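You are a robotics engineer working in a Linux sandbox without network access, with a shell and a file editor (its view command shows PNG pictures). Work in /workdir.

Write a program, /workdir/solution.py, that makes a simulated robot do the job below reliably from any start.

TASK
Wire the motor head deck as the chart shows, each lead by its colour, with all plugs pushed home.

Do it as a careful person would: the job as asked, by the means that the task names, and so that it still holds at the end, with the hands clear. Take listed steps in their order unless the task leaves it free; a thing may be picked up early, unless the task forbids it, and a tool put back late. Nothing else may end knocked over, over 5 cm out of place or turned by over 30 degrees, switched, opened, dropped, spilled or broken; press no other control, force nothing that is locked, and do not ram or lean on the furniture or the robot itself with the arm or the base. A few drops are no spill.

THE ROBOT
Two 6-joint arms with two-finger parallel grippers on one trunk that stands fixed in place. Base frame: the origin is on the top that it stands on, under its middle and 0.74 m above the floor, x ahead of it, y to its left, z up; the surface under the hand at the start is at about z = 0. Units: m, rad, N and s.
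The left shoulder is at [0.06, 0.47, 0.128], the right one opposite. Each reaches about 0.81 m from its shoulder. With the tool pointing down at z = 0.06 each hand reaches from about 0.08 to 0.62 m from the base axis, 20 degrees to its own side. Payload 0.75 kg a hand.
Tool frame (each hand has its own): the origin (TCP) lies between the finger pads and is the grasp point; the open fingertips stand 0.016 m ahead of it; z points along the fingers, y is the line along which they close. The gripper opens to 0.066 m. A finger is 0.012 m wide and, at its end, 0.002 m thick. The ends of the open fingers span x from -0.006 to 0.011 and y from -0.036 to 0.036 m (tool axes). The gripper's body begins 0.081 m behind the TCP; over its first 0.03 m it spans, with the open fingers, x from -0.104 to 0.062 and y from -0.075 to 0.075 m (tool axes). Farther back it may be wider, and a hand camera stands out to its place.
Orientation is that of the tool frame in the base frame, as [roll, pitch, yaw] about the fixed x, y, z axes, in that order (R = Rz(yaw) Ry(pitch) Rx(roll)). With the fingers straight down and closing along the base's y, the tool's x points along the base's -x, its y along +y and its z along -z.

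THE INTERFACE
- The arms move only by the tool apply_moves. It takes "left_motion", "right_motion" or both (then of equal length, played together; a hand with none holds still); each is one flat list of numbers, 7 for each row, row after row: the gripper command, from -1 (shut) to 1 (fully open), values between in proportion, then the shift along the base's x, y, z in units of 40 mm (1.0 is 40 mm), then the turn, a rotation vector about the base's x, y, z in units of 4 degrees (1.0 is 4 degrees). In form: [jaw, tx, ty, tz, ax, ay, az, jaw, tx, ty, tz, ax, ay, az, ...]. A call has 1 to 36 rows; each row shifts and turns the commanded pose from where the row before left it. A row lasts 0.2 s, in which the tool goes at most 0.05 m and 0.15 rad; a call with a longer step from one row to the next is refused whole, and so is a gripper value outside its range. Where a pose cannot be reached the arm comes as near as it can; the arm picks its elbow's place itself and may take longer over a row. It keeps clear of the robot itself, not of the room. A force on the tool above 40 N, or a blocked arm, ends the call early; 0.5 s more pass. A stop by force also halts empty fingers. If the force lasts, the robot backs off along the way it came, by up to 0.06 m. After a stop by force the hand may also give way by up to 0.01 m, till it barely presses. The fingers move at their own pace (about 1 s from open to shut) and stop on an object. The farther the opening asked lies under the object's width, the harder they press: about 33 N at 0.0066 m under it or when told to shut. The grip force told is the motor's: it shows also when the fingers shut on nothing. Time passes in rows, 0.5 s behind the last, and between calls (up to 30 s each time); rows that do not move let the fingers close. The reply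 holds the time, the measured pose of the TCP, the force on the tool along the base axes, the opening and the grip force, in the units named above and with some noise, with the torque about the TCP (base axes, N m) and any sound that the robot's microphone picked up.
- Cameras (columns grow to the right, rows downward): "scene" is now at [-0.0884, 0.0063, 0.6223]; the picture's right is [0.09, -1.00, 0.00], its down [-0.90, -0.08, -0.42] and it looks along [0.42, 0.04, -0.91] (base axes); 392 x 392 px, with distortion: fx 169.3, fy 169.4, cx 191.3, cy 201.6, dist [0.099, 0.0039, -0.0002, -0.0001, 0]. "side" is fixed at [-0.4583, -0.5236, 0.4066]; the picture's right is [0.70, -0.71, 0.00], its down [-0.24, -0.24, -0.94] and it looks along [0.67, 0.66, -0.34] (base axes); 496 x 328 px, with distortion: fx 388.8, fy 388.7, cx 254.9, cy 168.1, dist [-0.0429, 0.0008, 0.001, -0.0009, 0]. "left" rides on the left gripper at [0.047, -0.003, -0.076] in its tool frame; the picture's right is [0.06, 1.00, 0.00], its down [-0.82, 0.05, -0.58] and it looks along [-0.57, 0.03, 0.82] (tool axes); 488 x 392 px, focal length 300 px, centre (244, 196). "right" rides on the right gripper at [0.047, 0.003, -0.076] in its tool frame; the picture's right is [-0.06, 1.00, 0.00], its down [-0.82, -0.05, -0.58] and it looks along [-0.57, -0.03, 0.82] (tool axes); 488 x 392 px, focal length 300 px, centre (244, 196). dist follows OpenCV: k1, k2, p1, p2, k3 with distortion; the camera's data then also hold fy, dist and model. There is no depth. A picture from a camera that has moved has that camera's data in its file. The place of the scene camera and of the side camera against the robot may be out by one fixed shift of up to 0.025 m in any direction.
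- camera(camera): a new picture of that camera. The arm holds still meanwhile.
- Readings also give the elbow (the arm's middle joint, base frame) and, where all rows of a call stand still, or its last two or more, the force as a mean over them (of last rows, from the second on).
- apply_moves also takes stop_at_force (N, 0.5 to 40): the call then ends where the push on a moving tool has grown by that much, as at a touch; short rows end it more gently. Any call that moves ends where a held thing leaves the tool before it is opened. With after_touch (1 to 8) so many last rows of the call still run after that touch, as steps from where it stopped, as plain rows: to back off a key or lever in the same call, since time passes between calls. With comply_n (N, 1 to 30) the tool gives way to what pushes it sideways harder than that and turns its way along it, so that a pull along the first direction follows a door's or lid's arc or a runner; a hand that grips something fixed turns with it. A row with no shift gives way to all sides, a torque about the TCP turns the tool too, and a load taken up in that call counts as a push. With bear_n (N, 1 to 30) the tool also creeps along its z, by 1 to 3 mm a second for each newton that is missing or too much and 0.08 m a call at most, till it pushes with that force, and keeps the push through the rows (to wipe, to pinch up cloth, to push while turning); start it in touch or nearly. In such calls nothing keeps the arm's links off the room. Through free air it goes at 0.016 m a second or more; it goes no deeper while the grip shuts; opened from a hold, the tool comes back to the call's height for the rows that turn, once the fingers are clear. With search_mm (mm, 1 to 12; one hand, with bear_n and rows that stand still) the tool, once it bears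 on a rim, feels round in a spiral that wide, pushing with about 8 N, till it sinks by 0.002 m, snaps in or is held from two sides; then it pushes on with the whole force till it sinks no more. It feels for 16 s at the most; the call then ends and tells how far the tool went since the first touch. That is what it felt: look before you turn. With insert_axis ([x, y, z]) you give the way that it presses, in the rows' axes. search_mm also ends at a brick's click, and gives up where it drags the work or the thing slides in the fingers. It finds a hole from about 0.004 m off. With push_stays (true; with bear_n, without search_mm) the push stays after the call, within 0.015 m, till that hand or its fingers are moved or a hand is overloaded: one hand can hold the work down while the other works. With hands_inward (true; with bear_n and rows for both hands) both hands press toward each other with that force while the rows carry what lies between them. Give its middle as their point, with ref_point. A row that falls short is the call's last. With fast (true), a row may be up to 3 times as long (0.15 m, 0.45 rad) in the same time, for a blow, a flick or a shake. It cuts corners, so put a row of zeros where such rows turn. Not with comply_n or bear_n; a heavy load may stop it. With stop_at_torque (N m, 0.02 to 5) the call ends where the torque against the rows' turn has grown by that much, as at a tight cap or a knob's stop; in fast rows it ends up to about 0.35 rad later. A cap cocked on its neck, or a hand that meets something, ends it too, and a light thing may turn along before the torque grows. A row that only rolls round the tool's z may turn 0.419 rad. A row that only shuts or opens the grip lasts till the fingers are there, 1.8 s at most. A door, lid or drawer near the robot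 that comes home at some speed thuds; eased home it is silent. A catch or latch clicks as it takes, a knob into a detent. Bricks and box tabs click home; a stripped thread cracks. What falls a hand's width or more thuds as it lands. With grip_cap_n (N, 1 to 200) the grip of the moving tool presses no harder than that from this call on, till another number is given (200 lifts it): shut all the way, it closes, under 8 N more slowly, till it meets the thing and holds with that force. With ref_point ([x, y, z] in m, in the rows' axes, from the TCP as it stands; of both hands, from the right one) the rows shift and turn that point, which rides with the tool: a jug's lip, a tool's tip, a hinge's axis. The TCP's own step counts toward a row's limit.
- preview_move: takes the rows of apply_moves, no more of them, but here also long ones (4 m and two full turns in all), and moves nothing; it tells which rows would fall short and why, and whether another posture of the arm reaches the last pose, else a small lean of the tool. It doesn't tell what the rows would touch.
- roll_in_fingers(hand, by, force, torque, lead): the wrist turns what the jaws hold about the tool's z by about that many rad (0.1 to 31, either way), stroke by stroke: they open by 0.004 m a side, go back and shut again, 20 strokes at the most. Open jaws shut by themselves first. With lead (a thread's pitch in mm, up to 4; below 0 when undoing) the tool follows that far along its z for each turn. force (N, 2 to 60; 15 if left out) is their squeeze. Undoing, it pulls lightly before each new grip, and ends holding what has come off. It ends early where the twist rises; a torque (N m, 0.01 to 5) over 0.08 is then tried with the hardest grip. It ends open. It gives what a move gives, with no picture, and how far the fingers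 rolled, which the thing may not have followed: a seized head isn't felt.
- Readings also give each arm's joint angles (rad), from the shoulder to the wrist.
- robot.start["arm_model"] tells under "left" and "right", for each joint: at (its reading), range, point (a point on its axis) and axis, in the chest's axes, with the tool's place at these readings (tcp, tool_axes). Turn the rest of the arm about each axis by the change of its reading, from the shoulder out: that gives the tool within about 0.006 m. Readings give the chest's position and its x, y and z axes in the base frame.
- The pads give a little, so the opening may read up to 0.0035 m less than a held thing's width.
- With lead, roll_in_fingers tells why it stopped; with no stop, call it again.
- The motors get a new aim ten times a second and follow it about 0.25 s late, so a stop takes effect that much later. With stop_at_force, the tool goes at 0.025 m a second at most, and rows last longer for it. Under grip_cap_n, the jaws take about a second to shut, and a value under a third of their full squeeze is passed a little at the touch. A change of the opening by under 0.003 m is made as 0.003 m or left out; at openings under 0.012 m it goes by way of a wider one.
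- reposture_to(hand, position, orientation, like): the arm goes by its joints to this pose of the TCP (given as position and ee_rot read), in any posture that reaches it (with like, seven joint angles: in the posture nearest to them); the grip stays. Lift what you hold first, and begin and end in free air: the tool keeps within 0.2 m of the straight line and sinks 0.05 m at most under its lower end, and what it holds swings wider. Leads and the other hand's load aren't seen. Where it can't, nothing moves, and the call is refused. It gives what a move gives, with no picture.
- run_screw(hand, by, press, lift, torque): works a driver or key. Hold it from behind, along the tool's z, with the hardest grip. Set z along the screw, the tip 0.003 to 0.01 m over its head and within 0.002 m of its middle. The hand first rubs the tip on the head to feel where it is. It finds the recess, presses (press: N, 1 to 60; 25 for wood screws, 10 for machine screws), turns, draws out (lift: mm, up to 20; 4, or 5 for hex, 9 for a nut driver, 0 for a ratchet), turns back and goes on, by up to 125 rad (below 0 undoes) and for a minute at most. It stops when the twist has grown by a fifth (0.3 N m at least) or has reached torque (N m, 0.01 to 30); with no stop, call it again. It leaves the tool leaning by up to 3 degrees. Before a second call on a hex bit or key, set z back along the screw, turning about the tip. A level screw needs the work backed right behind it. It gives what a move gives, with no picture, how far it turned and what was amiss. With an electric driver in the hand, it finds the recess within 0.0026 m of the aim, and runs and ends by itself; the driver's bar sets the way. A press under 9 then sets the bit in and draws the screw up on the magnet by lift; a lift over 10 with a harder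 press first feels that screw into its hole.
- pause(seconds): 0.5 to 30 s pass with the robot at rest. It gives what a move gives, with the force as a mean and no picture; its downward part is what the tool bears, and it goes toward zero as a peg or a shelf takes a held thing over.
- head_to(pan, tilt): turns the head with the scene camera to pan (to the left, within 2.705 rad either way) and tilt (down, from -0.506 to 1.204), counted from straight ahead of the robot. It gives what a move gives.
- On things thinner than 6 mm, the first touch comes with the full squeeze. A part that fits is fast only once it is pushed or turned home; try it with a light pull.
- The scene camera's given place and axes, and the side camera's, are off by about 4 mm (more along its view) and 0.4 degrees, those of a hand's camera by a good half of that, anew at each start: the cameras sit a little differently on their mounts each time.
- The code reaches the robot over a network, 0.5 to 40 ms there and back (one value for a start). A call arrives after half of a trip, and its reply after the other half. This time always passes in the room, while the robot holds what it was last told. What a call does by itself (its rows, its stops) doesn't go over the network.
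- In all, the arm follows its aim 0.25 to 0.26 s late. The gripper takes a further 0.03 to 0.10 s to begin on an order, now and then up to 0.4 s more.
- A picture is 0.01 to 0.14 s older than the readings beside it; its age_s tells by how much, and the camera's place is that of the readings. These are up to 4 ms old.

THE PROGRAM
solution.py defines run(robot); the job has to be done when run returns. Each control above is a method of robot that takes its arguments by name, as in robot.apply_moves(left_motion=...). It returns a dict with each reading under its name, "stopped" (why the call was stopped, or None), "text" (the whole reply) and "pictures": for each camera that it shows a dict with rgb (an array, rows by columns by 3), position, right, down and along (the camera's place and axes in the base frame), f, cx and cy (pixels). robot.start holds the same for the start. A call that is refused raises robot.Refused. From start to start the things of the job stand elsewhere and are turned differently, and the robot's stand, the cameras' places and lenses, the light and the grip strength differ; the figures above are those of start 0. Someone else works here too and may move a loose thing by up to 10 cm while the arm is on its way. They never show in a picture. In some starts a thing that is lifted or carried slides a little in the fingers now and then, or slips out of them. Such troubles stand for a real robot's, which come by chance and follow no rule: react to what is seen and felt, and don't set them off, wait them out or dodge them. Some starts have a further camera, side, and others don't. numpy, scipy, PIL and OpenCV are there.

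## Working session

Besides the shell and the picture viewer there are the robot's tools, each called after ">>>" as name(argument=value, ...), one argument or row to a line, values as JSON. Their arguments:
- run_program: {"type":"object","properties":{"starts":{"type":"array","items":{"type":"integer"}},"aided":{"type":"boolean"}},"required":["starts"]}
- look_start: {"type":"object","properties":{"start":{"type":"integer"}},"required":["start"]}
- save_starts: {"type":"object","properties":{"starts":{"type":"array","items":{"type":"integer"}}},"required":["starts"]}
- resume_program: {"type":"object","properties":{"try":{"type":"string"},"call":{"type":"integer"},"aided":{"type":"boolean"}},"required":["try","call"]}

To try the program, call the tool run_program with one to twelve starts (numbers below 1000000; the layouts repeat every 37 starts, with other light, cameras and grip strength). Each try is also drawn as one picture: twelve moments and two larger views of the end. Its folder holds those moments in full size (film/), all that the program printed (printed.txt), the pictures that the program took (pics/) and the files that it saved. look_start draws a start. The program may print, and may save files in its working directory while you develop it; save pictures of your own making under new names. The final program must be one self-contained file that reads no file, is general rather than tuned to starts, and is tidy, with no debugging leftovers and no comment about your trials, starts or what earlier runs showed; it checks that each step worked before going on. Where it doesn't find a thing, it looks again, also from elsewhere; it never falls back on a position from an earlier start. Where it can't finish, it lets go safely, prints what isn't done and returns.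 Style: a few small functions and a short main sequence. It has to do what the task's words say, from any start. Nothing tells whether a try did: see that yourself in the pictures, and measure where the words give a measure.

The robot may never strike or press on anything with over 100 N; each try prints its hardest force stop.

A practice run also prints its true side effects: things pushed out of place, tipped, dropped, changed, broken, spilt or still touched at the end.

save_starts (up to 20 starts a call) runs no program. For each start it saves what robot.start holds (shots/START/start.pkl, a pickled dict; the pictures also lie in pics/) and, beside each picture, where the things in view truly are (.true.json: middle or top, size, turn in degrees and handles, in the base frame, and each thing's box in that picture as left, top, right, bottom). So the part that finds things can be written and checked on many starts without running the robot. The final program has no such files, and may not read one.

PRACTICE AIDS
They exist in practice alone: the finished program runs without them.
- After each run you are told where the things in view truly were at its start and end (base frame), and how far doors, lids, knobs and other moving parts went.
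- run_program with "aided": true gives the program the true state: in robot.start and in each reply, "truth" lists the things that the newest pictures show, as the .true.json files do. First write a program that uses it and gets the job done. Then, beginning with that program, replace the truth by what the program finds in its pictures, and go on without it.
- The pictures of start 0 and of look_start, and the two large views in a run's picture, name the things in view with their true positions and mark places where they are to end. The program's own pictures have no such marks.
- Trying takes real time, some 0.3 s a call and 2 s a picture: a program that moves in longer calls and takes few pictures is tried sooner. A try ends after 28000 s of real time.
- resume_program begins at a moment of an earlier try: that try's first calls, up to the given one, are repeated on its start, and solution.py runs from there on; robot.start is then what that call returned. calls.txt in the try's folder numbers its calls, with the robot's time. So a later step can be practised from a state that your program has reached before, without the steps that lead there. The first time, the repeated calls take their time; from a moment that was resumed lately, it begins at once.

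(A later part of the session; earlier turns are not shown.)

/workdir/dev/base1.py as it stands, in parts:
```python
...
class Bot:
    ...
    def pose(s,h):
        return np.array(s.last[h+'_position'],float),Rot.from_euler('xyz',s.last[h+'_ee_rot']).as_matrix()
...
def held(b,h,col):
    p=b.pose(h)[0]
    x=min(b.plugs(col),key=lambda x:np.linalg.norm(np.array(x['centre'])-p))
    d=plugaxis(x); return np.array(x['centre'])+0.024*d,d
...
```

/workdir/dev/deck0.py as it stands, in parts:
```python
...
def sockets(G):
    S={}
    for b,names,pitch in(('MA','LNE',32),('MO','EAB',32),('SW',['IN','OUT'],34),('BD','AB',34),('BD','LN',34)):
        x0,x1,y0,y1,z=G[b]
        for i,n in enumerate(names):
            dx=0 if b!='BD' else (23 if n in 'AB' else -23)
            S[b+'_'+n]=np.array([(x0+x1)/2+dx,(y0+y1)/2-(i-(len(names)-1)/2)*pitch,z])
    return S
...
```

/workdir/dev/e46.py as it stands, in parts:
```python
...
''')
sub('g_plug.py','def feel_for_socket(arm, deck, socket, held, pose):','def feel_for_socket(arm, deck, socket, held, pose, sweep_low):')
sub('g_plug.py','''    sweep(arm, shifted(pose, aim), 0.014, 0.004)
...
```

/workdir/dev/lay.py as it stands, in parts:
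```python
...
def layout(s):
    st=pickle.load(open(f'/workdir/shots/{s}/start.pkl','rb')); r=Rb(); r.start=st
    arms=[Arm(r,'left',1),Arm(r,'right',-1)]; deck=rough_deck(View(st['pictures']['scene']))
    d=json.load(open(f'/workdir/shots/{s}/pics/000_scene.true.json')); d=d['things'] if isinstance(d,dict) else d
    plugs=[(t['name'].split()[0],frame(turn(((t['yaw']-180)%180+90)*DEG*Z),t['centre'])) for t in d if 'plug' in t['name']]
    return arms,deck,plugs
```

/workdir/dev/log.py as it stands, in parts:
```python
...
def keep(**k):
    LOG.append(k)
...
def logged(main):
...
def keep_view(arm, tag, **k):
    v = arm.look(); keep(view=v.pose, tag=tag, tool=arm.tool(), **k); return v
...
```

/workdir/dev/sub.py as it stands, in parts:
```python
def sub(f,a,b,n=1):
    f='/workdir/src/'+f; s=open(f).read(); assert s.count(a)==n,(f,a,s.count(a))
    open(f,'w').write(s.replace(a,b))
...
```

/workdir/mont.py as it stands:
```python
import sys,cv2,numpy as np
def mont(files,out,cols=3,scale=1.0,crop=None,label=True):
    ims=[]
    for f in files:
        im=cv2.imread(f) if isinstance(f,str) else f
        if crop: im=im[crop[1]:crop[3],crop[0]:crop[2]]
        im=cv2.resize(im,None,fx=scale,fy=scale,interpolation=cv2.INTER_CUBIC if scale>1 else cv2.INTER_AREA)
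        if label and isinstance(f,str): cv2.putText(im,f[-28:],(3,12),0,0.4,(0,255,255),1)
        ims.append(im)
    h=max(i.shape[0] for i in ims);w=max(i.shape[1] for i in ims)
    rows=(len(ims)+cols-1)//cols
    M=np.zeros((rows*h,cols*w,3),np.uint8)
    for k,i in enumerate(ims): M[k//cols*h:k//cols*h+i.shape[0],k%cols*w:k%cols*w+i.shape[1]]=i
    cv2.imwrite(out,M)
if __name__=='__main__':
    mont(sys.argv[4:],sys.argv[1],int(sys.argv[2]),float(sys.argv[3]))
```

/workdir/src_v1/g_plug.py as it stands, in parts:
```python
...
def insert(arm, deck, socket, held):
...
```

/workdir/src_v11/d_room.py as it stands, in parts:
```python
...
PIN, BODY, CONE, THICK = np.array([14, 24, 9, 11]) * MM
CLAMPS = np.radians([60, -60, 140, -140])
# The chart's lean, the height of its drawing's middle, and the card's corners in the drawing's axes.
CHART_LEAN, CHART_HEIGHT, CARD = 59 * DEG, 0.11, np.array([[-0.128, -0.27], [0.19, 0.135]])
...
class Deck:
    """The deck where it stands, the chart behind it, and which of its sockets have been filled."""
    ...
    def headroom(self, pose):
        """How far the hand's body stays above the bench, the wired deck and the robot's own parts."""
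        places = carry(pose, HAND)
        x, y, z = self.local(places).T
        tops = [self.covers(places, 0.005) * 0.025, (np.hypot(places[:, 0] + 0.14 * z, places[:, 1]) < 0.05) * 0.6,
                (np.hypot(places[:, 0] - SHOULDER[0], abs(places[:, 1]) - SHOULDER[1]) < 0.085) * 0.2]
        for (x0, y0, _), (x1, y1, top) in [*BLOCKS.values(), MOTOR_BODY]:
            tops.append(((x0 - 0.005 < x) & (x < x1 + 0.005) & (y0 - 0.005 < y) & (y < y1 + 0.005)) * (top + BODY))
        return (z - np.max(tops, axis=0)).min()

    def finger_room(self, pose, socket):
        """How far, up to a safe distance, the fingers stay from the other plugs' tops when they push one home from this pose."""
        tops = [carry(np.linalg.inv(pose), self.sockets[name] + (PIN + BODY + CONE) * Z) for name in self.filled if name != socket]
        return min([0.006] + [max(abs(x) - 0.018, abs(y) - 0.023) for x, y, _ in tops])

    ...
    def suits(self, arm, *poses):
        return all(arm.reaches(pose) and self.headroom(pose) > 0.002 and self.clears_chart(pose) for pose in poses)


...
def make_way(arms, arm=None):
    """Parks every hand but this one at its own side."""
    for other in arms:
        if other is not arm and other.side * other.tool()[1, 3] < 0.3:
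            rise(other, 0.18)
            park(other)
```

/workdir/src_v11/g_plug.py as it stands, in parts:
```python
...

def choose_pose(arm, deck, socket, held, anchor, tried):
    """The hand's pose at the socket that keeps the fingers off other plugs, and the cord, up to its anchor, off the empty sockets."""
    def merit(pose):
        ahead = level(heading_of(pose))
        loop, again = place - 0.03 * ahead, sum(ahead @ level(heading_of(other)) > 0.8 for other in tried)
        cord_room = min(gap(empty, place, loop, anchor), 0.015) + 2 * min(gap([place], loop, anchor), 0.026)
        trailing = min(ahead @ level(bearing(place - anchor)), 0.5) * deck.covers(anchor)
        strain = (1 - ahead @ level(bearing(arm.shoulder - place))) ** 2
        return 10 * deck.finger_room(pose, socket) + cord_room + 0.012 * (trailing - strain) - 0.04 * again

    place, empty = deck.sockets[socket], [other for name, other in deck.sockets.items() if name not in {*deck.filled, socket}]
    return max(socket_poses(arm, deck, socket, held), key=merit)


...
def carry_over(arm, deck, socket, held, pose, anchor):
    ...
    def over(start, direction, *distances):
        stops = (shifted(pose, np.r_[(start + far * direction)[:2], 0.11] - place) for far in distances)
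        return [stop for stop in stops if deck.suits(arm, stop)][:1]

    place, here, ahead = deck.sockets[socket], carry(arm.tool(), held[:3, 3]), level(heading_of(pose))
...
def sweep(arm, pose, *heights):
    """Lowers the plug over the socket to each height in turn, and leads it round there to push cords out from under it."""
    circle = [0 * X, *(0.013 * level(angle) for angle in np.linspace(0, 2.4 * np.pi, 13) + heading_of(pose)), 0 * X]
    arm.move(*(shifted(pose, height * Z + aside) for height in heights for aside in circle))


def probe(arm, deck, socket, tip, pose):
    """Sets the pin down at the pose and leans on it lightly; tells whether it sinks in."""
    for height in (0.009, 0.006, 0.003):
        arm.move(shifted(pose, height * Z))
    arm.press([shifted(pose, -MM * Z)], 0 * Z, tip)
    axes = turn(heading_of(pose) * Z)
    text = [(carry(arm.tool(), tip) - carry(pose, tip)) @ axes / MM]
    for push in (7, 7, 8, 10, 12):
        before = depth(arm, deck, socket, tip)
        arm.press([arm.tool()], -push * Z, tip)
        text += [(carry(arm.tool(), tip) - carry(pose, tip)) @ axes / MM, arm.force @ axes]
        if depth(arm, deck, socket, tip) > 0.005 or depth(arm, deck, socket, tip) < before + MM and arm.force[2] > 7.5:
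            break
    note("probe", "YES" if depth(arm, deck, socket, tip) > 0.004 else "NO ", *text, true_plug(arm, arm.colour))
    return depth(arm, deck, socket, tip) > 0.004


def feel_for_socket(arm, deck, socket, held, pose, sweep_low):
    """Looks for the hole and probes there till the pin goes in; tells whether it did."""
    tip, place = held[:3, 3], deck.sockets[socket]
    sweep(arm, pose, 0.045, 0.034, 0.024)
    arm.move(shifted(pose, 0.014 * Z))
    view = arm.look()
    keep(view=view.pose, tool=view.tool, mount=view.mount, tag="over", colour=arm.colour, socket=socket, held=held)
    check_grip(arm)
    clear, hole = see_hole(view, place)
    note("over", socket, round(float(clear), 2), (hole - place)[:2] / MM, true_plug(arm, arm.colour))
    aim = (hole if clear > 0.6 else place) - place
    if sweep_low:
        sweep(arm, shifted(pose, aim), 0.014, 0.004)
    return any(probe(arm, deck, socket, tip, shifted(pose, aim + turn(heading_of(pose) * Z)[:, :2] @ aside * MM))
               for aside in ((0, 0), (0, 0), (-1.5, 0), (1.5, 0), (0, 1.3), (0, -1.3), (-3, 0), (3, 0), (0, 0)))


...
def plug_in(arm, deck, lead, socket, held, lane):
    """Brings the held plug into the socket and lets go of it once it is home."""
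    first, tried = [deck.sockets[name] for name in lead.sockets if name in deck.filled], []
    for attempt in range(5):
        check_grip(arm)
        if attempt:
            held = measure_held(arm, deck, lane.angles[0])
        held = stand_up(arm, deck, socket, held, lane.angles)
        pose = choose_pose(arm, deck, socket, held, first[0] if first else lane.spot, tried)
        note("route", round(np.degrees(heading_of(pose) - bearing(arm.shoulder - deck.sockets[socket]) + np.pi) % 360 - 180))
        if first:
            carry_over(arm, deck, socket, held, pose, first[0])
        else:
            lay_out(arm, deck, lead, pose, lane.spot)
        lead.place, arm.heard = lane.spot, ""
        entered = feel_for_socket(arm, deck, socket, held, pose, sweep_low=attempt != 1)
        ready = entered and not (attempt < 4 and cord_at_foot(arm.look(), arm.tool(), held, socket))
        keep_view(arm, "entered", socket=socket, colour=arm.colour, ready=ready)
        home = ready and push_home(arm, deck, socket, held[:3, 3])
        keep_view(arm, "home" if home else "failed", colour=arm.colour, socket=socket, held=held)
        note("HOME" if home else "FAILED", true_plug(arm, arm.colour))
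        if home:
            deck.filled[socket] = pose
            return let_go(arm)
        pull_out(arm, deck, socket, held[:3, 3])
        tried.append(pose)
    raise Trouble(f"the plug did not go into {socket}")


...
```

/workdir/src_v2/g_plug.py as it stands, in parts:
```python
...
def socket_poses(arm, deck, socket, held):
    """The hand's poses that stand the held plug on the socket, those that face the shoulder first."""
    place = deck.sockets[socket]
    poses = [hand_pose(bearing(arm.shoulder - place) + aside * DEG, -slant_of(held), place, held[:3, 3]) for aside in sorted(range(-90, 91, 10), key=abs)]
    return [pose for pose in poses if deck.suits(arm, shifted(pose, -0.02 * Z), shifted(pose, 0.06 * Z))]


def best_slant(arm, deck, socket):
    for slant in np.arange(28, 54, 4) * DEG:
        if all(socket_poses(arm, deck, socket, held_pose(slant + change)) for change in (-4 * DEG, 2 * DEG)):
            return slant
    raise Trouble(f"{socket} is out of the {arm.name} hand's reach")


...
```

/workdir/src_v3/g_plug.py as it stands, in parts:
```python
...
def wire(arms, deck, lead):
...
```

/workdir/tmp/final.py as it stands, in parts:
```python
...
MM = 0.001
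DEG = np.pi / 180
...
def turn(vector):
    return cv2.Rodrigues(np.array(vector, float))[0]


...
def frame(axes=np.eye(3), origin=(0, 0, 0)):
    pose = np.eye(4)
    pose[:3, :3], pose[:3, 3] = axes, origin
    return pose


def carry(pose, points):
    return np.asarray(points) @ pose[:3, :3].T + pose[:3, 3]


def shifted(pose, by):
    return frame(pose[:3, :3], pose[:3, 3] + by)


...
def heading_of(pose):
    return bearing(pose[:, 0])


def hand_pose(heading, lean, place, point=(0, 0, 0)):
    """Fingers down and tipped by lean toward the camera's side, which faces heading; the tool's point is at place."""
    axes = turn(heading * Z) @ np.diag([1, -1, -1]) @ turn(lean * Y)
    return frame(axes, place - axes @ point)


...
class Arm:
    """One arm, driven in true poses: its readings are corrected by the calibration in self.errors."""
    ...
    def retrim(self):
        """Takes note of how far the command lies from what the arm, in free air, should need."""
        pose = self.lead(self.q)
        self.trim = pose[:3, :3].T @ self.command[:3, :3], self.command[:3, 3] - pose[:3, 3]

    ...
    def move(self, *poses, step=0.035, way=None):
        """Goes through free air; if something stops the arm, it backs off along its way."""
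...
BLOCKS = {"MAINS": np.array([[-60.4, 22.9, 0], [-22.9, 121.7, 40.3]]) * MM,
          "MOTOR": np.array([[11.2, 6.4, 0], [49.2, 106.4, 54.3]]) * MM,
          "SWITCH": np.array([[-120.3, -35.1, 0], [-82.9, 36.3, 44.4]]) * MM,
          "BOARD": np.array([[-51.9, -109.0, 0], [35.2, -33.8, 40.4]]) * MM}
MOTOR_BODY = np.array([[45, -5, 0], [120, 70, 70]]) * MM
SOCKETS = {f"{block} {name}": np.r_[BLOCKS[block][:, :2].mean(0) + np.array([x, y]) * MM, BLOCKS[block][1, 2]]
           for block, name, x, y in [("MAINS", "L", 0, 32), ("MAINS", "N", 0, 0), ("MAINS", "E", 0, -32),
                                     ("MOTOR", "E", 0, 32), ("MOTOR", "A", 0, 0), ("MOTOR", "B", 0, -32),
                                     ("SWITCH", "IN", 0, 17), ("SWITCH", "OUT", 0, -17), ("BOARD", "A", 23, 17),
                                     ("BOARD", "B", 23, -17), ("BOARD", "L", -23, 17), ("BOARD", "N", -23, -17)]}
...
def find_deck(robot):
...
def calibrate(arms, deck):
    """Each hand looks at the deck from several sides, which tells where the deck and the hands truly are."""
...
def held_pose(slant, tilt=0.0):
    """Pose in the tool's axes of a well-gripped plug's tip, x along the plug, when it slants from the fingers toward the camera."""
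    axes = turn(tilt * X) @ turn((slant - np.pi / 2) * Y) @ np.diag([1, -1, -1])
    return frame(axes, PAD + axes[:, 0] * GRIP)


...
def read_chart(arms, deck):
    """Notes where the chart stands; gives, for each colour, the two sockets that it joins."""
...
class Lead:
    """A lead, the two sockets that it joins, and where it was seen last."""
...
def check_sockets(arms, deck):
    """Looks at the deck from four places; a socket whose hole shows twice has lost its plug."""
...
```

View /workdir/tmp/a.png

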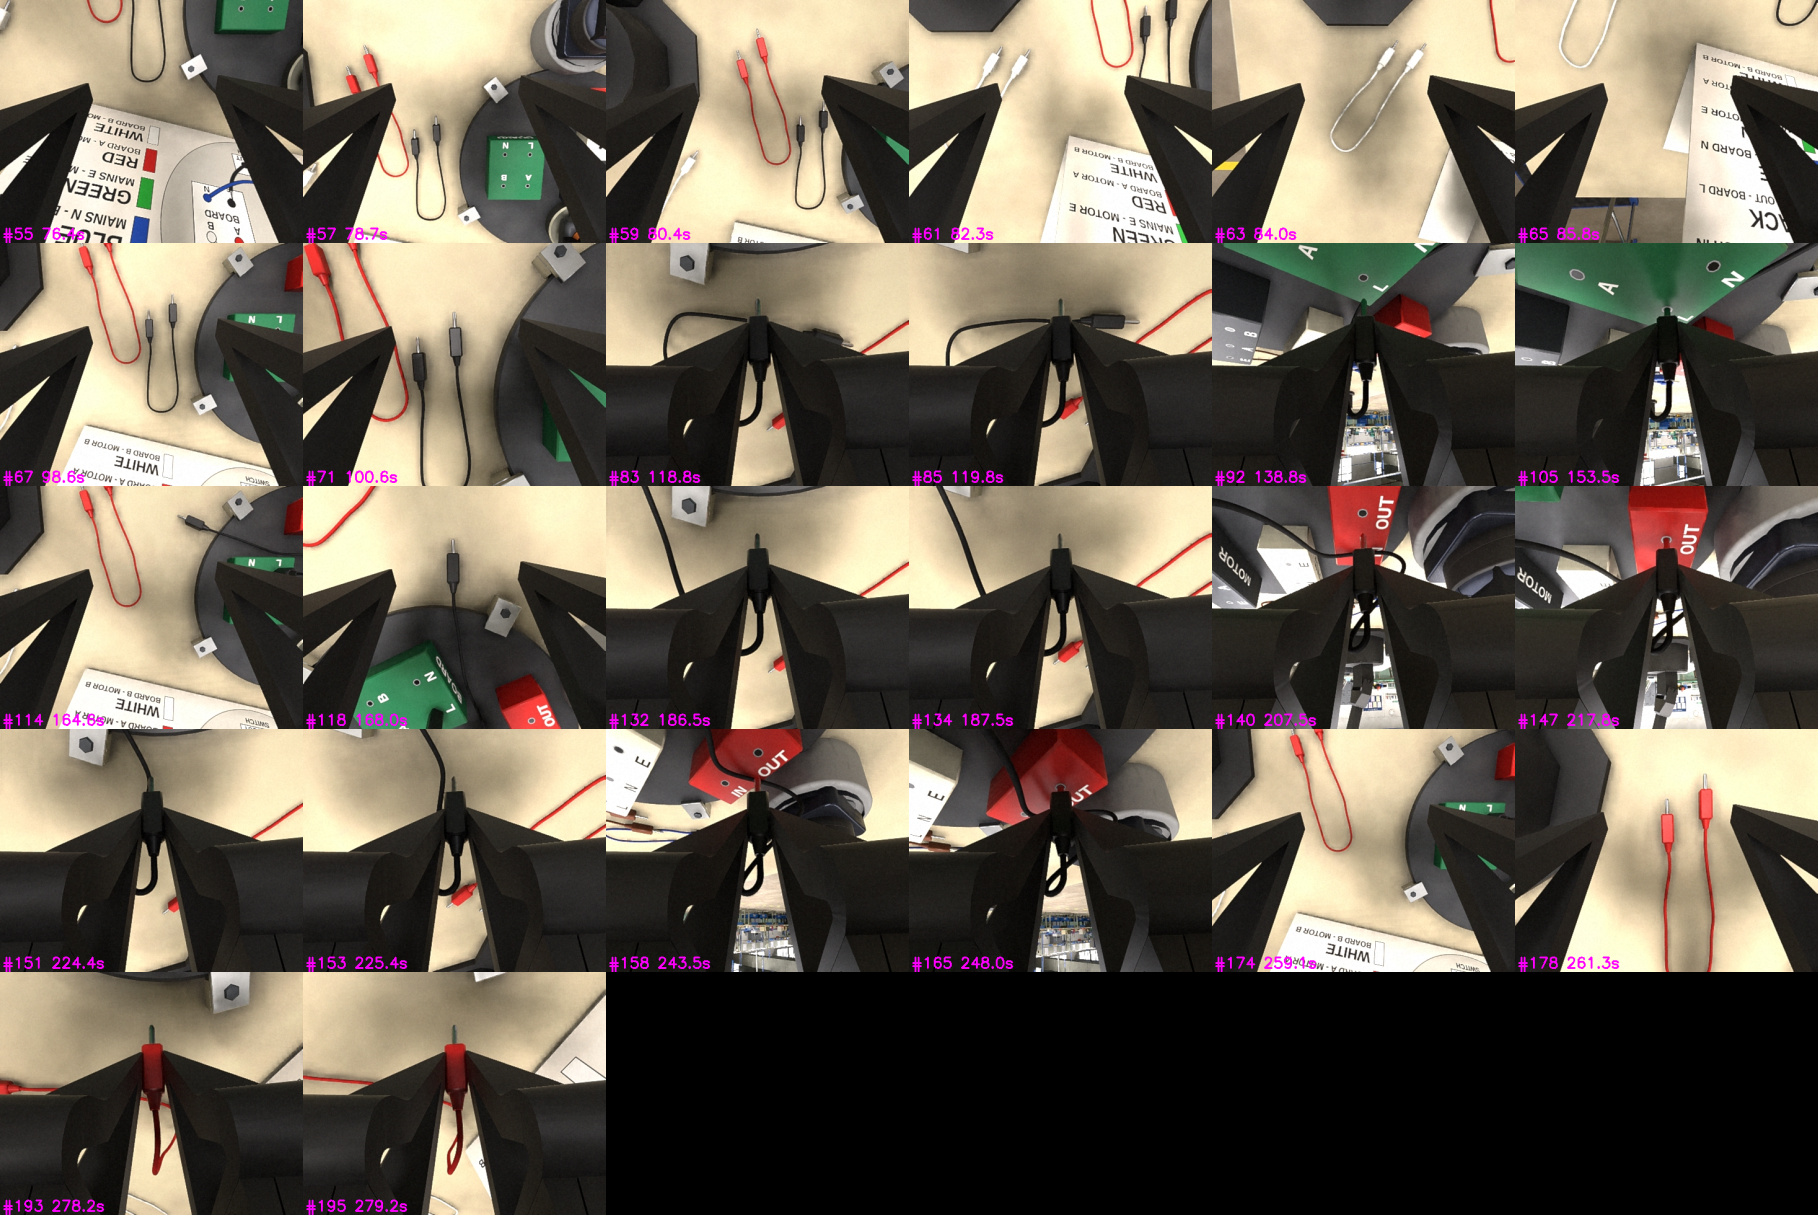

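View /workdir/tmp/b.png

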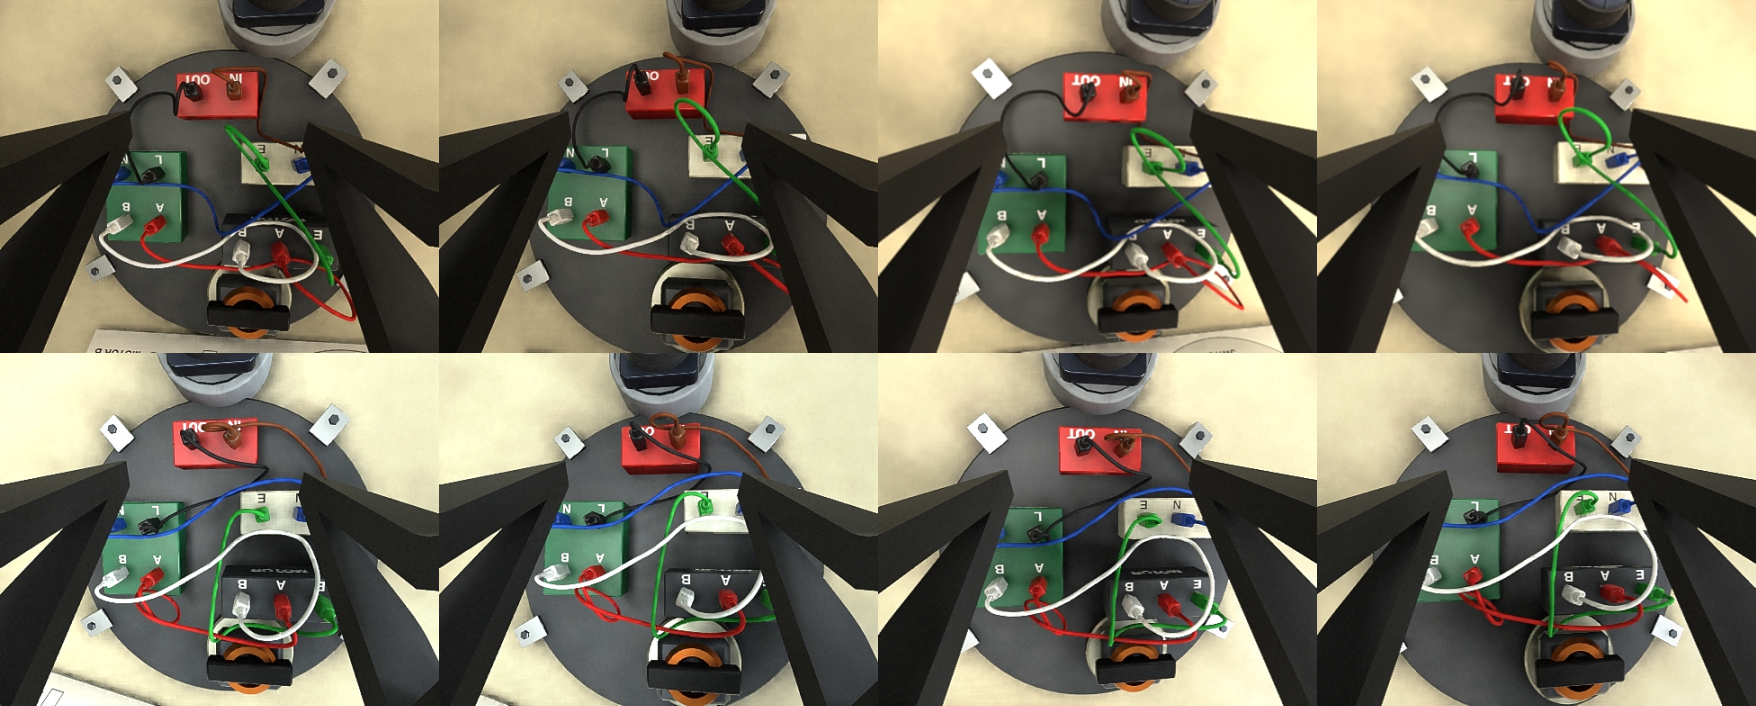

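```bash
cd /workdir; grep -h "probe NO" runs/04[34]*/notes.txt | cut -c1-200 | head -30; cat dev/f8.py; cat build.sh; grep -n "^5[78][0-9] " runs/047_start34/calls.txt | tail -22; grep -n "^6[34][0-9] " runs/047_start33/calls.txt
```

```text
 243.4 #163 probe NO  [ 0.93 -1.41 -0.44] [ 0.92 -1.1  -0.68] [-1.23 -0.24  8.6 ] (array([136.,  33.,  68.]), -81.0, 1)
 686.1 #492 probe NO  [-0.62 -1.48  0.16] [-0.53 -1.65  0.03] [ 0.38  3.08 10.6 ] (array([198., 156.,  64.]), -83.0, 1)
 287.1 #198 probe NO  [ 0.75  0.32 -1.04] [ 0.84 -0.11 -1.17] [ 0.81  0.81 14.9 ] None
 290.8 #203 probe NO  [ 1.37  0.29 -1.  ] [ 1.27  0.11 -0.88] [ 0.72  0.69 12.6 ] None
 789.8 #577 probe NO  [ 1.15  0.16 -0.09] [ 1.49  0.12 -0.18] [ 2.71 -4.2  10.4 ] (array([309., -90.,  64.]), 74.0, 4)
 794.5 #583 probe NO  [0.08 0.05 1.37] [ 1.26 -0.72 -0.04] [0.26 2.27 8.6 ] [ 1.14 -0.89 -0.35] [-2.38  4.51 10.6 ] (array([309., -89.,  64.]), 74.0, 6)
 798.2 #588 probe NO  [ 0.26  1.16 -0.28] [ 0.58  1.64 -0.57] [ 1.6  -1.51 10.5 ] (array([311., -92.,  64.]), 74.0, 8)
 802.5 #594 probe NO  [-1.29 -0.63  2.7 ] [-1.36 -0.7  -1.31] [ 1.04 -2.09  2.9 ] [-1.38 -0.38 -1.18] [ 2.41 -2.83  8.  ] (array([311., -90.,  64.]), 74.0, 9)
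 806.9 #600 probe NO  [-0.02  1.77 -0.47] [ 1.34  1.8  -0.73] [-2.53  2.9   7.1 ] [ 2.57  1.88 -1.17] [-2.41  3.56  7.7 ] (array([308., -92.,  64.]), 74.0, 10)
 922.3 #682 probe NO  [-1.    0.06 -0.23] [-0.16  0.09 -0.97] [ 3.33  0.41 13.1 ] (array([298.,  71.,  63.]), -79.0, 2)
1244.2 #918 probe NO  [-0.49 -0.72  1.22] [-0.75 -0.79  1.2 ] [ 2.41 -1.86 11.1 ] (array([300.,  74.,  64.]), -79.0, 1)
1248.6 #924 probe NO  [-0.07 -0.1   1.48] [-0.02  0.64  0.99] [ 1.39 -3.51  7.2 ] [-0.    0.64  0.88] [ 1.18 -3.57  8.2 ] (array([300.,  72.,  64.]), -79.0, 0)
1252.3 #929 probe NO  [-0.47 -0.68  1.28] [-0.14 -0.64  1.07] [ 0.11  0.59 13.  ] (array([301.,  74.,  64.]), -79.0, 1)
1372.7 #1020 probe NO  [-0.03 -2.48 -0.36] [-0.59 -1.33 -0.46] [ 2.47  0.01 10.  ] (array([299.,  41.,  64.]), -156.0, 1)
1377.0 #1026 probe NO  [-1.25 -2.6   0.32] [-1.33 -2.67 -0.6 ] [1.76 0.16 6.6 ] [-1.05 -2.53 -0.66] [ 1.41 -0.3   8.  ] (array([300.,  42.,  64.]), -155.0, 1)
1380.8 #1031 probe NO  [-0.38 -0.39 -0.3 ] [-0.11 -0.49 -0.68] [ 3.64  0.04 11.4 ] (array([300.,  40.,  64.]), -156.0, 0)
1984.4 #1476 probe NO  [-0.12  1.05 -0.99] [-0.04  0.88 -1.67] [ 0.47 -1.22 12.6 ] (array([308., -90.,  63.]), 74.0, 1)
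1988.0 #1481 probe NO  [ 1.4  -0.55  0.34] [ 1.92 -0.95 -0.43] [-0.84 -1.4   7.8 ] (array([307., -88.,  64.]), 74.0, 1)
 150.0 #97 probe NO  [1.03 0.5  0.3 ] [ 1.18  0.5  -0.34] [0.85 1.83 9.  ] (array([ 260., -107.,   64.]), 53.0, 1)
 275.8 #191 probe NO  [ 0.2  -1.58 -0.17] [-0.07 -2.   -0.17] [ 4.67  5.03 11.8 ] (array([ 304., -103.,   64.]), -93.0, 3)
 402.5 #292 probe NO  [-0.26 -0.25  2.17] [-2.84  0.32 -1.3 ] [-3.13 -2.57  5.3 ] [-2.85  0.31 -2.61] [ 0.43 -1.96  9.2 ] [-2.74  0.37 -3.16] [ 2.23 -0.15 13.7 ] None
 406.1 #297 probe NO  [-1.37 -2.2   2.39] [-1.32 -2.48  2.54] [1.47 0.37 9.1 ] None
 798.1 #584 probe NO  [ 0.95 -0.36  0.13] [ 1.31  0.26 -1.37] [-8.41 -2.88  4.8 ] [ 0.93  0.16 -0.61] [-7.29 -3.44  5.5 ] [ 1.13  0.18 -1.27] [-6.1 -3.   7. ] [ 1.16 -0.3  -0.98] [-7.4  -3.05  6.  ] [
 801.8 #589 probe NO  [-0.5  -0.28 -0.32] [-1.36  0.03 -0.53] [ 2.91 -0.4  14.1 ] (array([ 258., -141.,   64.]), 178.0, 8)
 806.1 #595 probe NO  [-2.24  2.2   2.  ] [-0.18  3.91 -0.69] [ 0.07 -2.    9.  ] [-0.03  3.96 -0.85] [-2.51 -2.68  9.3 ] (array([ 254., -141.,   64.]), 178.0, 8)
 809.7 #600 probe NO  [ 0.33 -1.54 -0.76] [ 0.31 -1.82 -0.94] [ 0.47  0.82 10.9 ] (array([ 260., -137.,   64.]), 178.0, 8)
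 813.3 #605 probe NO  [-0.36 -0.54 -0.85] [-0.45 -0.8  -0.99] [0.36 1.11 8.4 ] (array([ 258., -140.,   64.]), 178.0, 8)
 817.3 #610 probe NO  [ 0.74  0.37 -0.74] [ 1.01  0.33 -0.8 ] [-4.44 -2.05  9.4 ] (array([ 259., -138.,   64.]), 178.0, 8)
 821.7 #616 probe NO  [-1.75  0.21  1.61] [-1.15 -0.03 -0.54] [5.16 1.17 7.3 ] [-1.2  -0.07 -0.83] [ 7.45  1.65 10.2 ] (array([ 257., -144.,   64.]), 177.0, 7)
 826.4 #622 probe NO  [-3.99  0.36  4.36] [-2.97  0.52 -0.29] [ 1.14 -1.26  7.2 ] [-2.65  0.65 -0.7 ] [ 1.4  -0.05 12.5 ] (array([ 257., -139.,   64.]), 178.0, 9)
run=logged(run)
#!/bin/bash
# build.sh extra files...: core modules + extras -> solution.py
cd /workdir; cat src/[a-y]_*.py "$@" > solution.py; python3 -m py_compile solution.py
570:570 808.9 s apply_moves
571:571 809.6 s apply_moves
572:572 810.4 s apply_moves
573:573 811.1 s apply_moves
574:574 811.9 s apply_moves
575:575 812.6 s apply_moves
576:576 813.4 s apply_moves
577:577 813.4 s camera
578:578 814.1 s apply_moves
579:579 814.9 s apply_moves
580:580 815.6 s apply_moves
581:581 816.4 s apply_moves
582:582 817.2 s apply_moves
583:583 818.2 s apply_moves
584:584 819.5 s apply_moves
585:585 820.7 s apply_moves
586:586 824.2 s apply_moves
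587:587 824.2 s camera
588:588 824.6 s preview_move
589:589 824.7 s preview_move
630:630 875.0 s apply_moves
631:631 875.7 s apply_moves
632:632 876.4 s apply_moves
633:633 876.4 s camera
634:634 877.2 s apply_moves
635:635 878.0 s apply_moves
636:636 878.7 s apply_moves
637:637 879.4 s apply_moves
638:638 880.3 s apply_moves
639:639 881.6 s apply_moves
640:640 882.6 s apply_moves
641:641 885.7 s apply_moves
642:642 885.7 s camera
643:643 886.0 s preview_move
644:644 886.0 s preview_move
645:645 888.3 s apply_moves
646:646 888.3 s camera
647:647 888.5 s preview_move
648:648 889.6 s apply_moves
649:649 890.6 s apply_moves
```

```bash
cd /workdir/dev; cat > e47.py <<'E'
from sub import *
sub('g_plug.py','''def probe(arm, deck, socket, tip, pose):''','''def wipe(arm, deck, socket, pose):
    """Draws the pin across the block's top, beside the hole, and over each near edge, so that a cord that lies there drops off."""
    for way in (Y, -Y, -X, X):
        along, end = deck.pose[:3, :3] @ way, SOCKETS[socket] + 0.027 * way - MM * Z
        stroke = [shifted(pose, far * along + 0.005 * np.cross(Z, along) + height * Z)
                  for far, height in ((-0.012, 0.014), (-0.012, MM), (0.027, MM), (0.028, 0), (0.028, 0.02))]
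        if not any(np.all((low < end) & (end < high)) for low, high in [*BLOCKS.values(), MOTOR_BODY]) and deck.suits(arm, *stroke):
            arm.move(*stroke, step=0.007)
            keep_view(arm, "wiped")
    arm.move(shifted(pose, 0.014 * Z))


def probe(arm, deck, socket, tip, pose):''')
sub('g_plug.py','def feel_for_socket(arm, deck, socket, held, pose, sweep_low):','def feel_for_socket(arm, deck, socket, held, pose, again):')
sub('g_plug.py','''    if sweep_low:
        sweep(arm, shifted(pose, aim), 0.014, 0.004)
''','''    if again:
        wipe(arm, deck, socket, shifted(pose, aim))
    else:
        sweep(arm, shifted(pose, aim), 0.014, 0.004)
''')
sub('g_plug.py','sweep_low=attempt != 1','again=attempt > 0')
sub('d_room.py','''CLAMPS = np.radians([60, -60, 140, -140])
''','''CLAMPS, MAST_RADIUS = np.radians([60, -60, 140, -140]), 0.05
''')
sub('d_room.py','places[:, 1]) < 0.05) * 0.6,','places[:, 1]) < MAST_RADIUS) * 0.6,')
sub('g_plug.py','''def choose_pose(''','''def crowds_mast(place):
    """How far a cord's loop at this place would reach into the room round the robot's mast."""
    return max(MAST_RADIUS + 0.03 - np.linalg.norm(place[:2]), 0)


def choose_pose(''')
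sub('g_plug.py','''        return 10 * deck.finger_room(pose, socket) + cord_room + 0.012 * (trailing - strain) - 0.04 * again
''','''        room = 10 * deck.finger_room(pose, socket) + cord_room - 5 * crowds_mast(place - 0.05 * ahead)
        return room + 0.012 * (trailing - strain) - 0.04 * again
''')
sub('g_plug.py','''        return [stop for stop in stops if deck.suits(arm, stop)][:1]
''','''        return [stop for stop in stops if deck.suits(arm, stop) and not crowds_mast(carry(stop, held[:3, 3]))][:1]
''')
E
python3 e47.py; cat > f9.py <<'E'

WIRING={'brown':('MAINS L','SWITCH IN'),'black':('SWITCH OUT','BOARD L'),'blue':('MAINS N','BOARD N'),'green':('MAINS E','MOTOR E'),'red':('BOARD A','MOTOR A'),'white':('BOARD B','MOTOR B')}
def main(robot):
    robot.start=dict(robot.start); P={}
    for h in ('left','right'):
        r=robot.camera(camera=h); P.update(r['pictures']); robot.start.update(r)
    robot.start['pictures']=P
    arms=[Arm(robot,'left',1),Arm(robot,'right',-1)]
    for a in arms: a.command=a.lead(a.q); a.retrim()
    make_way(arms)
    deck=Deck(calibrate(arms[:1],find_deck(robot))); keep(deck=deck.pose,errors=[a.errors for a in arms])
    read_chart(arms[:1],deck)
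    deck.filled={n:hand_pose(2,0,X) for n in SOCKETS if n!='MAINS E'}
    lead=Lead('green',WIRING['green'],deck); lead.place=deck.middle+[0.05,0.23,0]
    wire(arms,deck,lead); check_sockets(arms[:1],deck)
run=logged(main)
E
cat > t109.py <<'E'
from lay import *
for s in (4,15,0):
    arms,deck,_=layout(s); deck=Deck(frame(np.eye(3),{4:[0.19,-0.05,0],15:[0.19,0,0],0:[0.24,0.05,0]}[s])); deck.chart=frame(turn(-CHART_LEAN*Y),deck.middle+[0.26,0.05,CHART_HEIGHT])
    for arm,socket,anchor,filled in ((arms[1],'SWITCH OUT','BOARD L',['BOARD L']),(arms[0],'SWITCH IN','MAINS L',['BOARD L','SWITCH OUT','MAINS L'])):
        deck.filled={k:0 for k in filled}; held=held_pose(best_slant(arm,deck,socket)); tried=[]
        for k in range(5): tried.append(choose_pose(arm,deck,socket,held,deck.sockets[anchor],tried))
        print(s,socket,[round(heading_of(p)/DEG) for p in tried],'of',sorted(round(heading_of(p)/DEG) for p in socket_poses(arm,deck,socket,held)))
E
python3 t109.py; cd ..; ./build.sh dev/log.py dev/f9.py
```

```text
4 SWITCH OUT [-124, -124, -74, -124, -4] of [-124, -114, -74, -64, -54, -44, -34, -24, -14, -4]
4 SWITCH IN [43, 43, 43, 3, 43] of [3, 13, 23, 33, 43, 53, 63]
15 SWITCH OUT [-74, -74, -74, -74, -74] of [-74, -64, -54, -44, -34, -24, -14, -4]
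15 SWITCH IN [74, 74, 74, 74, 74] of [4, 14, 24, 34, 44, 54, 64, 74]
0 SWITCH OUT [-129, -89, -129, -49, -9] of [-129, -119, -109, -99, -89, -79, -69, -59, -49, -39, -29, -19, -9]
0 SWITCH IN [161, 121, 11, 81, 161] of [11, 21, 31, 41, 51, 61, 71, 81, 121, 131, 141, 151, 161, 171]
```

>>> resume_program(
  try="runs/047_start34",
  call=586,
)

```text
start 34: the program ran to its end; ended at 923 s after 74 calls; force stops 0; side effects: none; picture: runs/048_start34/film.png
truly, at the start (base frame, m): brown lead middle [0.19, 0.209, 0.003]; brown bullet plug middle [0.104, 0.246, 0.006], turned -115.0 degrees; brown bullet plug middle [0.108, 0.207, 0.006], turned -115.0 degrees; black lead middle [0.205, -0.17, 0.002]; black bullet plug middle [0.135, -0.1, 0.006], turned -126.0 degrees; black bullet plug middle [0.131, -0.139, 0.006], turned -126.0 degrees; blue lead middle [0.288, 0.246, 0.002]; blue bullet plug middle [0.183, 0.277, 0.006], turned -98.0 degrees; blue bullet plug middle [0.198, 0.241, 0.006], turned -98.0 degrees; green lead middle [0.355, 0.486, 0.002]; green bullet plug middle [0.305, 0.424, 0.006], turned -53.0 degrees; red lead middle [0.36, -0.278, 0.002]; red bullet plug middle [0.261, -0.232, 0.006], turned -107.0 degrees; red bullet plug middle [0.27, -0.27, 0.006], turned -107.0 degrees; white lead middle [0.265, -0.411, 0.002]; white bullet plug middle [0.185, -0.337, 0.006], turned -125.0 degrees
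truly, at the end (base frame, m): brown lead middle [0.204, 0.112, 0.06]; brown bullet plug middle [0.188, 0.067, 0.054], turned 77.0 degrees; black lead middle [0.225, 0.053, 0.066]; black bullet plug middle [0.258, -0.005, 0.05], turned 47.0 degrees; black bullet plug middle [0.188, 0.033, 0.054], turned 37.0 degrees; blue lead middle [0.241, 0.014, 0.067]; blue bullet plug middle [0.248, 0.122, 0.05], turned -90.0 degrees; blue bullet plug middle [0.258, -0.039, 0.05], turned 44.0 degrees; green lead middle [0.313, 0.086, 0.111]; green bullet plug middle [0.249, 0.09, 0.05], turned 158.0 degrees; green bullet plug middle [0.32, 0.138, 0.064], turned -101.0 degrees; red lead middle [0.294, 0.077, 0.078]; red bullet plug middle [0.32, 0.106, 0.064], turned 106.0 degrees; red bullet plug middle [0.304, -0.005, 0.05], turned -66.0 degrees; white lead middle [0.335, 0.056, 0.071]; white bullet plug middle [0.304, -0.039, 0.05], turned -68.0 degrees
wall 158 cpu 7
```

```bash
cd /workdir; cat runs/048_start34/notes.txt | cut -c1-220 | tail -25; python3 - <<'E'
import glob,cv2,sys,json
sys.path.insert(0,'.')
from mont import mont
F=sorted(glob.glob('runs/048_start34/pics/*.png'),key=lambda f:int(f.split('/')[-1].split('_')[0]))[-9:]
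mont([cv2.imread(f) for f in F],'tmp/a.png',3,1.1)
E
```

```text
 841.8 #15 calib left 126 [-1.12  2.63 -1.61]
 844.3 #17 calib left 84 [-0.76  1.07  0.01]
 847.1 #19 calib left 90 [-0.49  0.    0.1 ]
 848.9 #21 calib left 98 [-0.58 -0.17 -0.8 ]
 856.3 #24 chart {'brown': ['SWITCH IN'], 'black': ['SWITCH OUT', 'BOARD L'], 'blue': ['BOARD N'], 'green': ['MAINS E', 'MOTOR E'], 'red': ['MOTOR A', 'BOARD A'], 'white': ['MOTOR B', 'BOARD B']}
 858.4 #26 chart {'brown': ['MAINS L', 'SWITCH IN'], 'black': ['SWITCH OUT', 'BOARD L'], 'blue': ['MAINS N', 'BOARD N'], 'green': ['MAINS E', 'MOTOR E'], 'red': ['MOTOR A', 'BOARD A'], 'white': ['MOTOR B', 'BOARD B']}
 862.0 #28 lane [79. 86. 93.] [ 19.87 227.13]
 862.0 #28 ===== green MAINS E misses 0
 862.0 #28 survey green [(0.91, [27.0, 237.0], 122, 0.0)]
 865.0 #32 green hover 0.91 [-0.  0.] 122 crowd 0.0
 868.1 #36 down [0.56 0.68 1.14] lean 30
 869.4 #37 width 12.200000000000001
 879.9 #42 swing 79 [ 3.17 -0.1  -1.92] [ 2.1  0.  -0.5]
 882.8 #47 held 6.2 slant 23 slid [-2.62  0.07  0.38] None
 882.8 #47 route 40
 882.8 #47 beyond [75]
 900.0 #52 over MAINS E 0.69 [-2.   0.8] None
 912.0 #60 probe YES [-1.31 -1.1   0.1 ] [-0.57 -1.22 -1.77] [0.24 2.27 8.4 ] [-0.27 -0.73 -4.96] [-2.26  3.82  4.5 ] [-0.59 -0.51 -8.16] [-1.43  2.11  6.4 ] None
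 912.9 #63 push [-0. -0. -8.] [ -1.32   1.18 -12.3 ] [-2.1  0.2 13.2]
 913.6 #64    !  [('heard', 'snap')]
 913.6 #64 push [ -1.05   0.1  -15.  ] [ -1.34   0.96 -13.68] [ 0.3 -1.5 21.8]
 914.5 #65 push [ -0.9   -0.65 -22.  ] [ -1.62   0.98 -14.66] [ 2.8 -3.4 23.6]
 915.3 #67 HOME None
 921.6 #72 check [0.64 0.74 0.7  0.52 0.66 0.56 0.68 0.58 0.55 0.34 0.55 0.53]
 923.1 #74 check [0.48 0.61 0.59 0.49 0.66 0.68 0.55 0.66 0.58 0.45 0.52 0.57]
```

View /workdir/tmp/a.png

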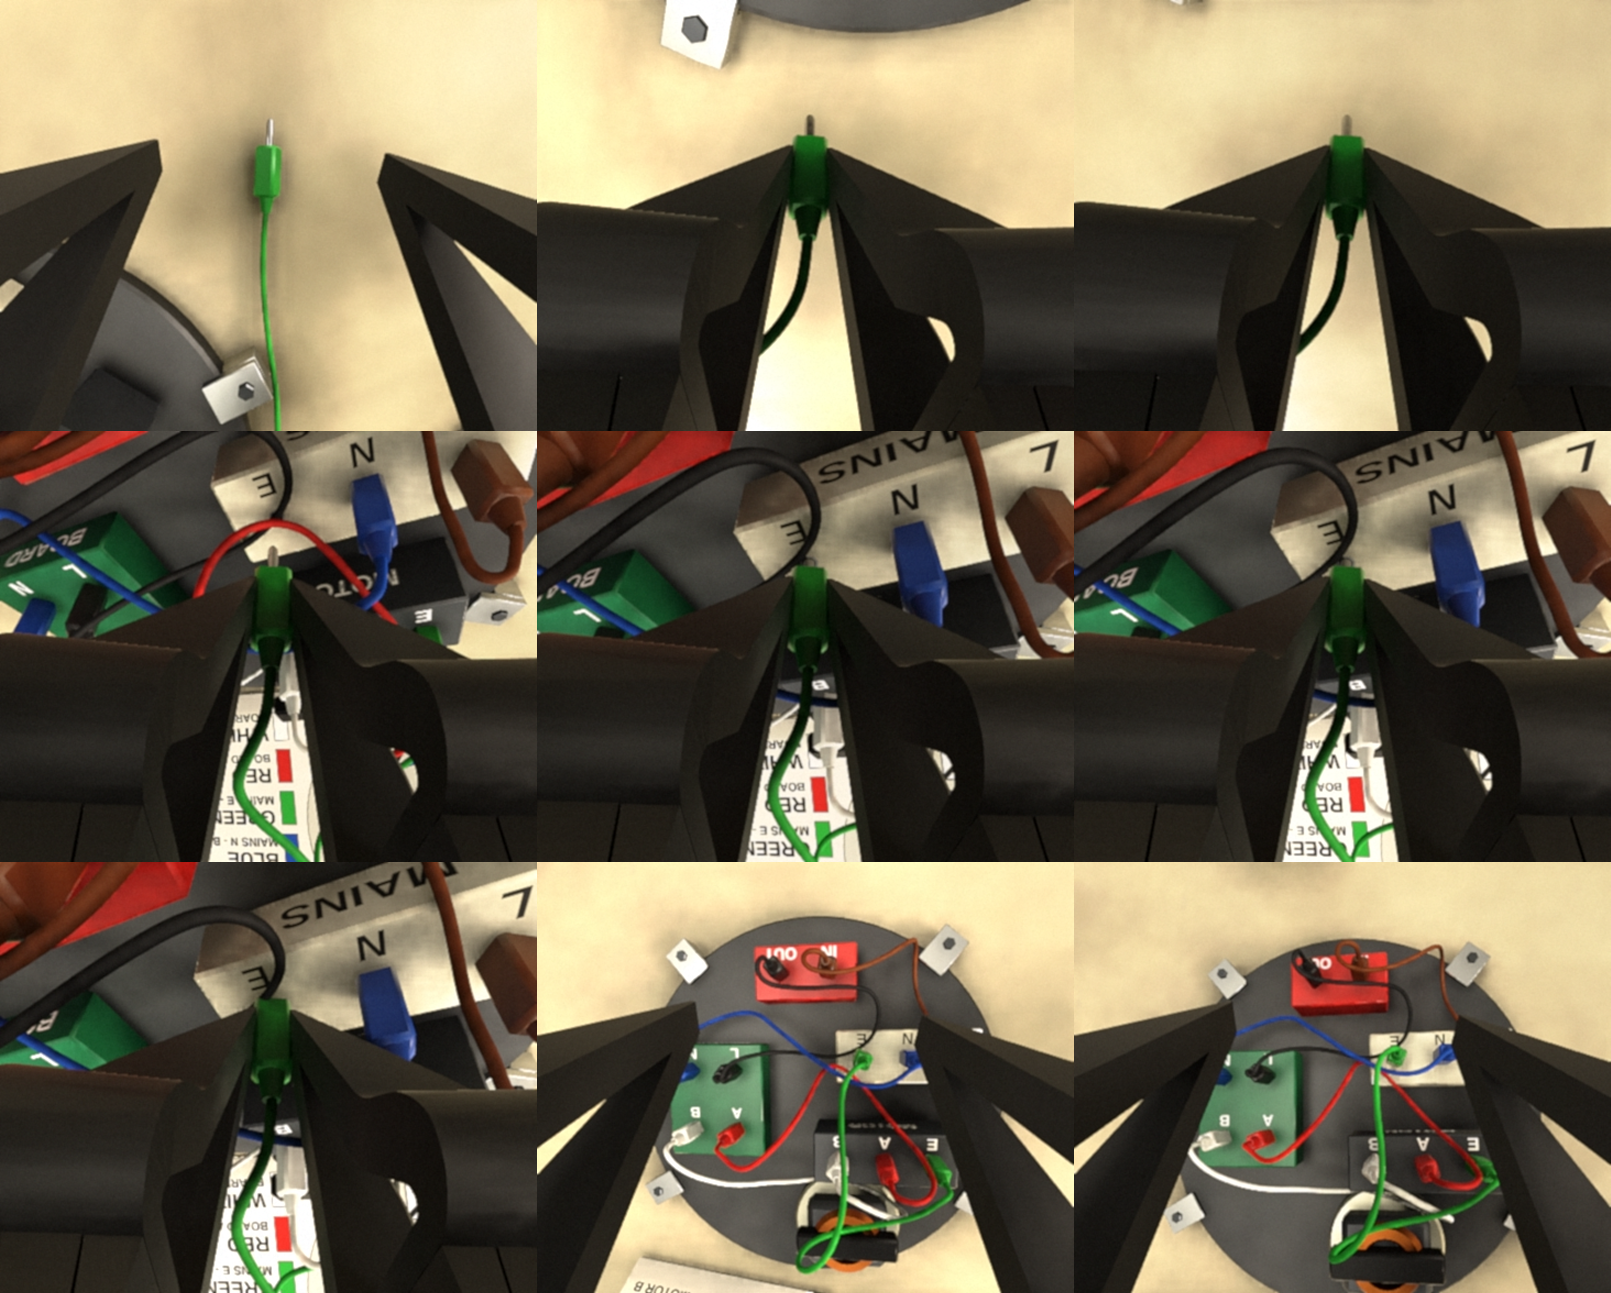

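```bash
cd /workdir; cat > dev/f10.py <<'E'
_feel=feel_for_socket
def feel_for_socket(arm,deck,socket,held,pose,again): return _feel(arm,deck,socket,held,pose,True)
E
./build.sh dev/log.py dev/f10.py dev/f9.py
```

```text
(no output)
```

>>> resume_program(
  try="runs/047_start34",
  call=586,
)

```text
start 34: the program ran to its end; ended at 974 s after 114 calls; force stops 0; side effects: none; picture: runs/049_start34/film.png
truly, at the start (base frame, m): brown lead middle [0.19, 0.209, 0.003]; brown bullet plug middle [0.104, 0.246, 0.006], turned -115.0 degrees; brown bullet plug middle [0.108, 0.207, 0.006], turned -115.0 degrees; black lead middle [0.205, -0.17, 0.002]; black bullet plug middle [0.135, -0.1, 0.006], turned -126.0 degrees; black bullet plug middle [0.131, -0.139, 0.006], turned -126.0 degrees; blue lead middle [0.288, 0.246, 0.002]; blue bullet plug middle [0.183, 0.277, 0.006], turned -98.0 degrees; blue bullet plug middle [0.198, 0.241, 0.006], turned -98.0 degrees; green lead middle [0.355, 0.486, 0.002]; green bullet plug middle [0.305, 0.424, 0.006], turned -53.0 degrees; red lead middle [0.36, -0.278, 0.002]; red bullet plug middle [0.261, -0.232, 0.006], turned -107.0 degrees; red bullet plug middle [0.27, -0.27, 0.006], turned -107.0 degrees; white lead middle [0.265, -0.411, 0.002]; white bullet plug middle [0.185, -0.337, 0.006], turned -125.0 degrees
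truly, at the end (base frame, m): brown lead middle [0.204, 0.112, 0.06]; brown bullet plug middle [0.188, 0.067, 0.054], turned 77.0 degrees; brown bullet plug middle [0.248, 0.154, 0.05], turned 152.0 degrees; black lead middle [0.225, 0.053, 0.066]; black bullet plug middle [0.258, -0.005, 0.05], turned 47.0 degrees; black bullet plug middle [0.188, 0.033, 0.054], turned 37.0 degrees; blue lead middle [0.244, 0.014, 0.07]; blue bullet plug middle [0.248, 0.122, 0.05], turned -90.0 degrees; blue bullet plug middle [0.258, -0.039, 0.05], turned 44.0 degrees; green lead middle [0.298, 0.144, 0.116]; green bullet plug middle [0.248, 0.09, 0.052], turned -164.0 degrees; green bullet plug middle [0.32, 0.138, 0.064], turned -101.0 degrees; red lead middle [0.284, 0.079, 0.077]; red bullet plug middle [0.32, 0.106, 0.064], turned 106.0 degrees; red bullet plug middle [0.304, -0.005, 0.05], turned -66.0 degrees; white lead middle [0.335, 0.056, 0.071]
wall 317 cpu 7
```

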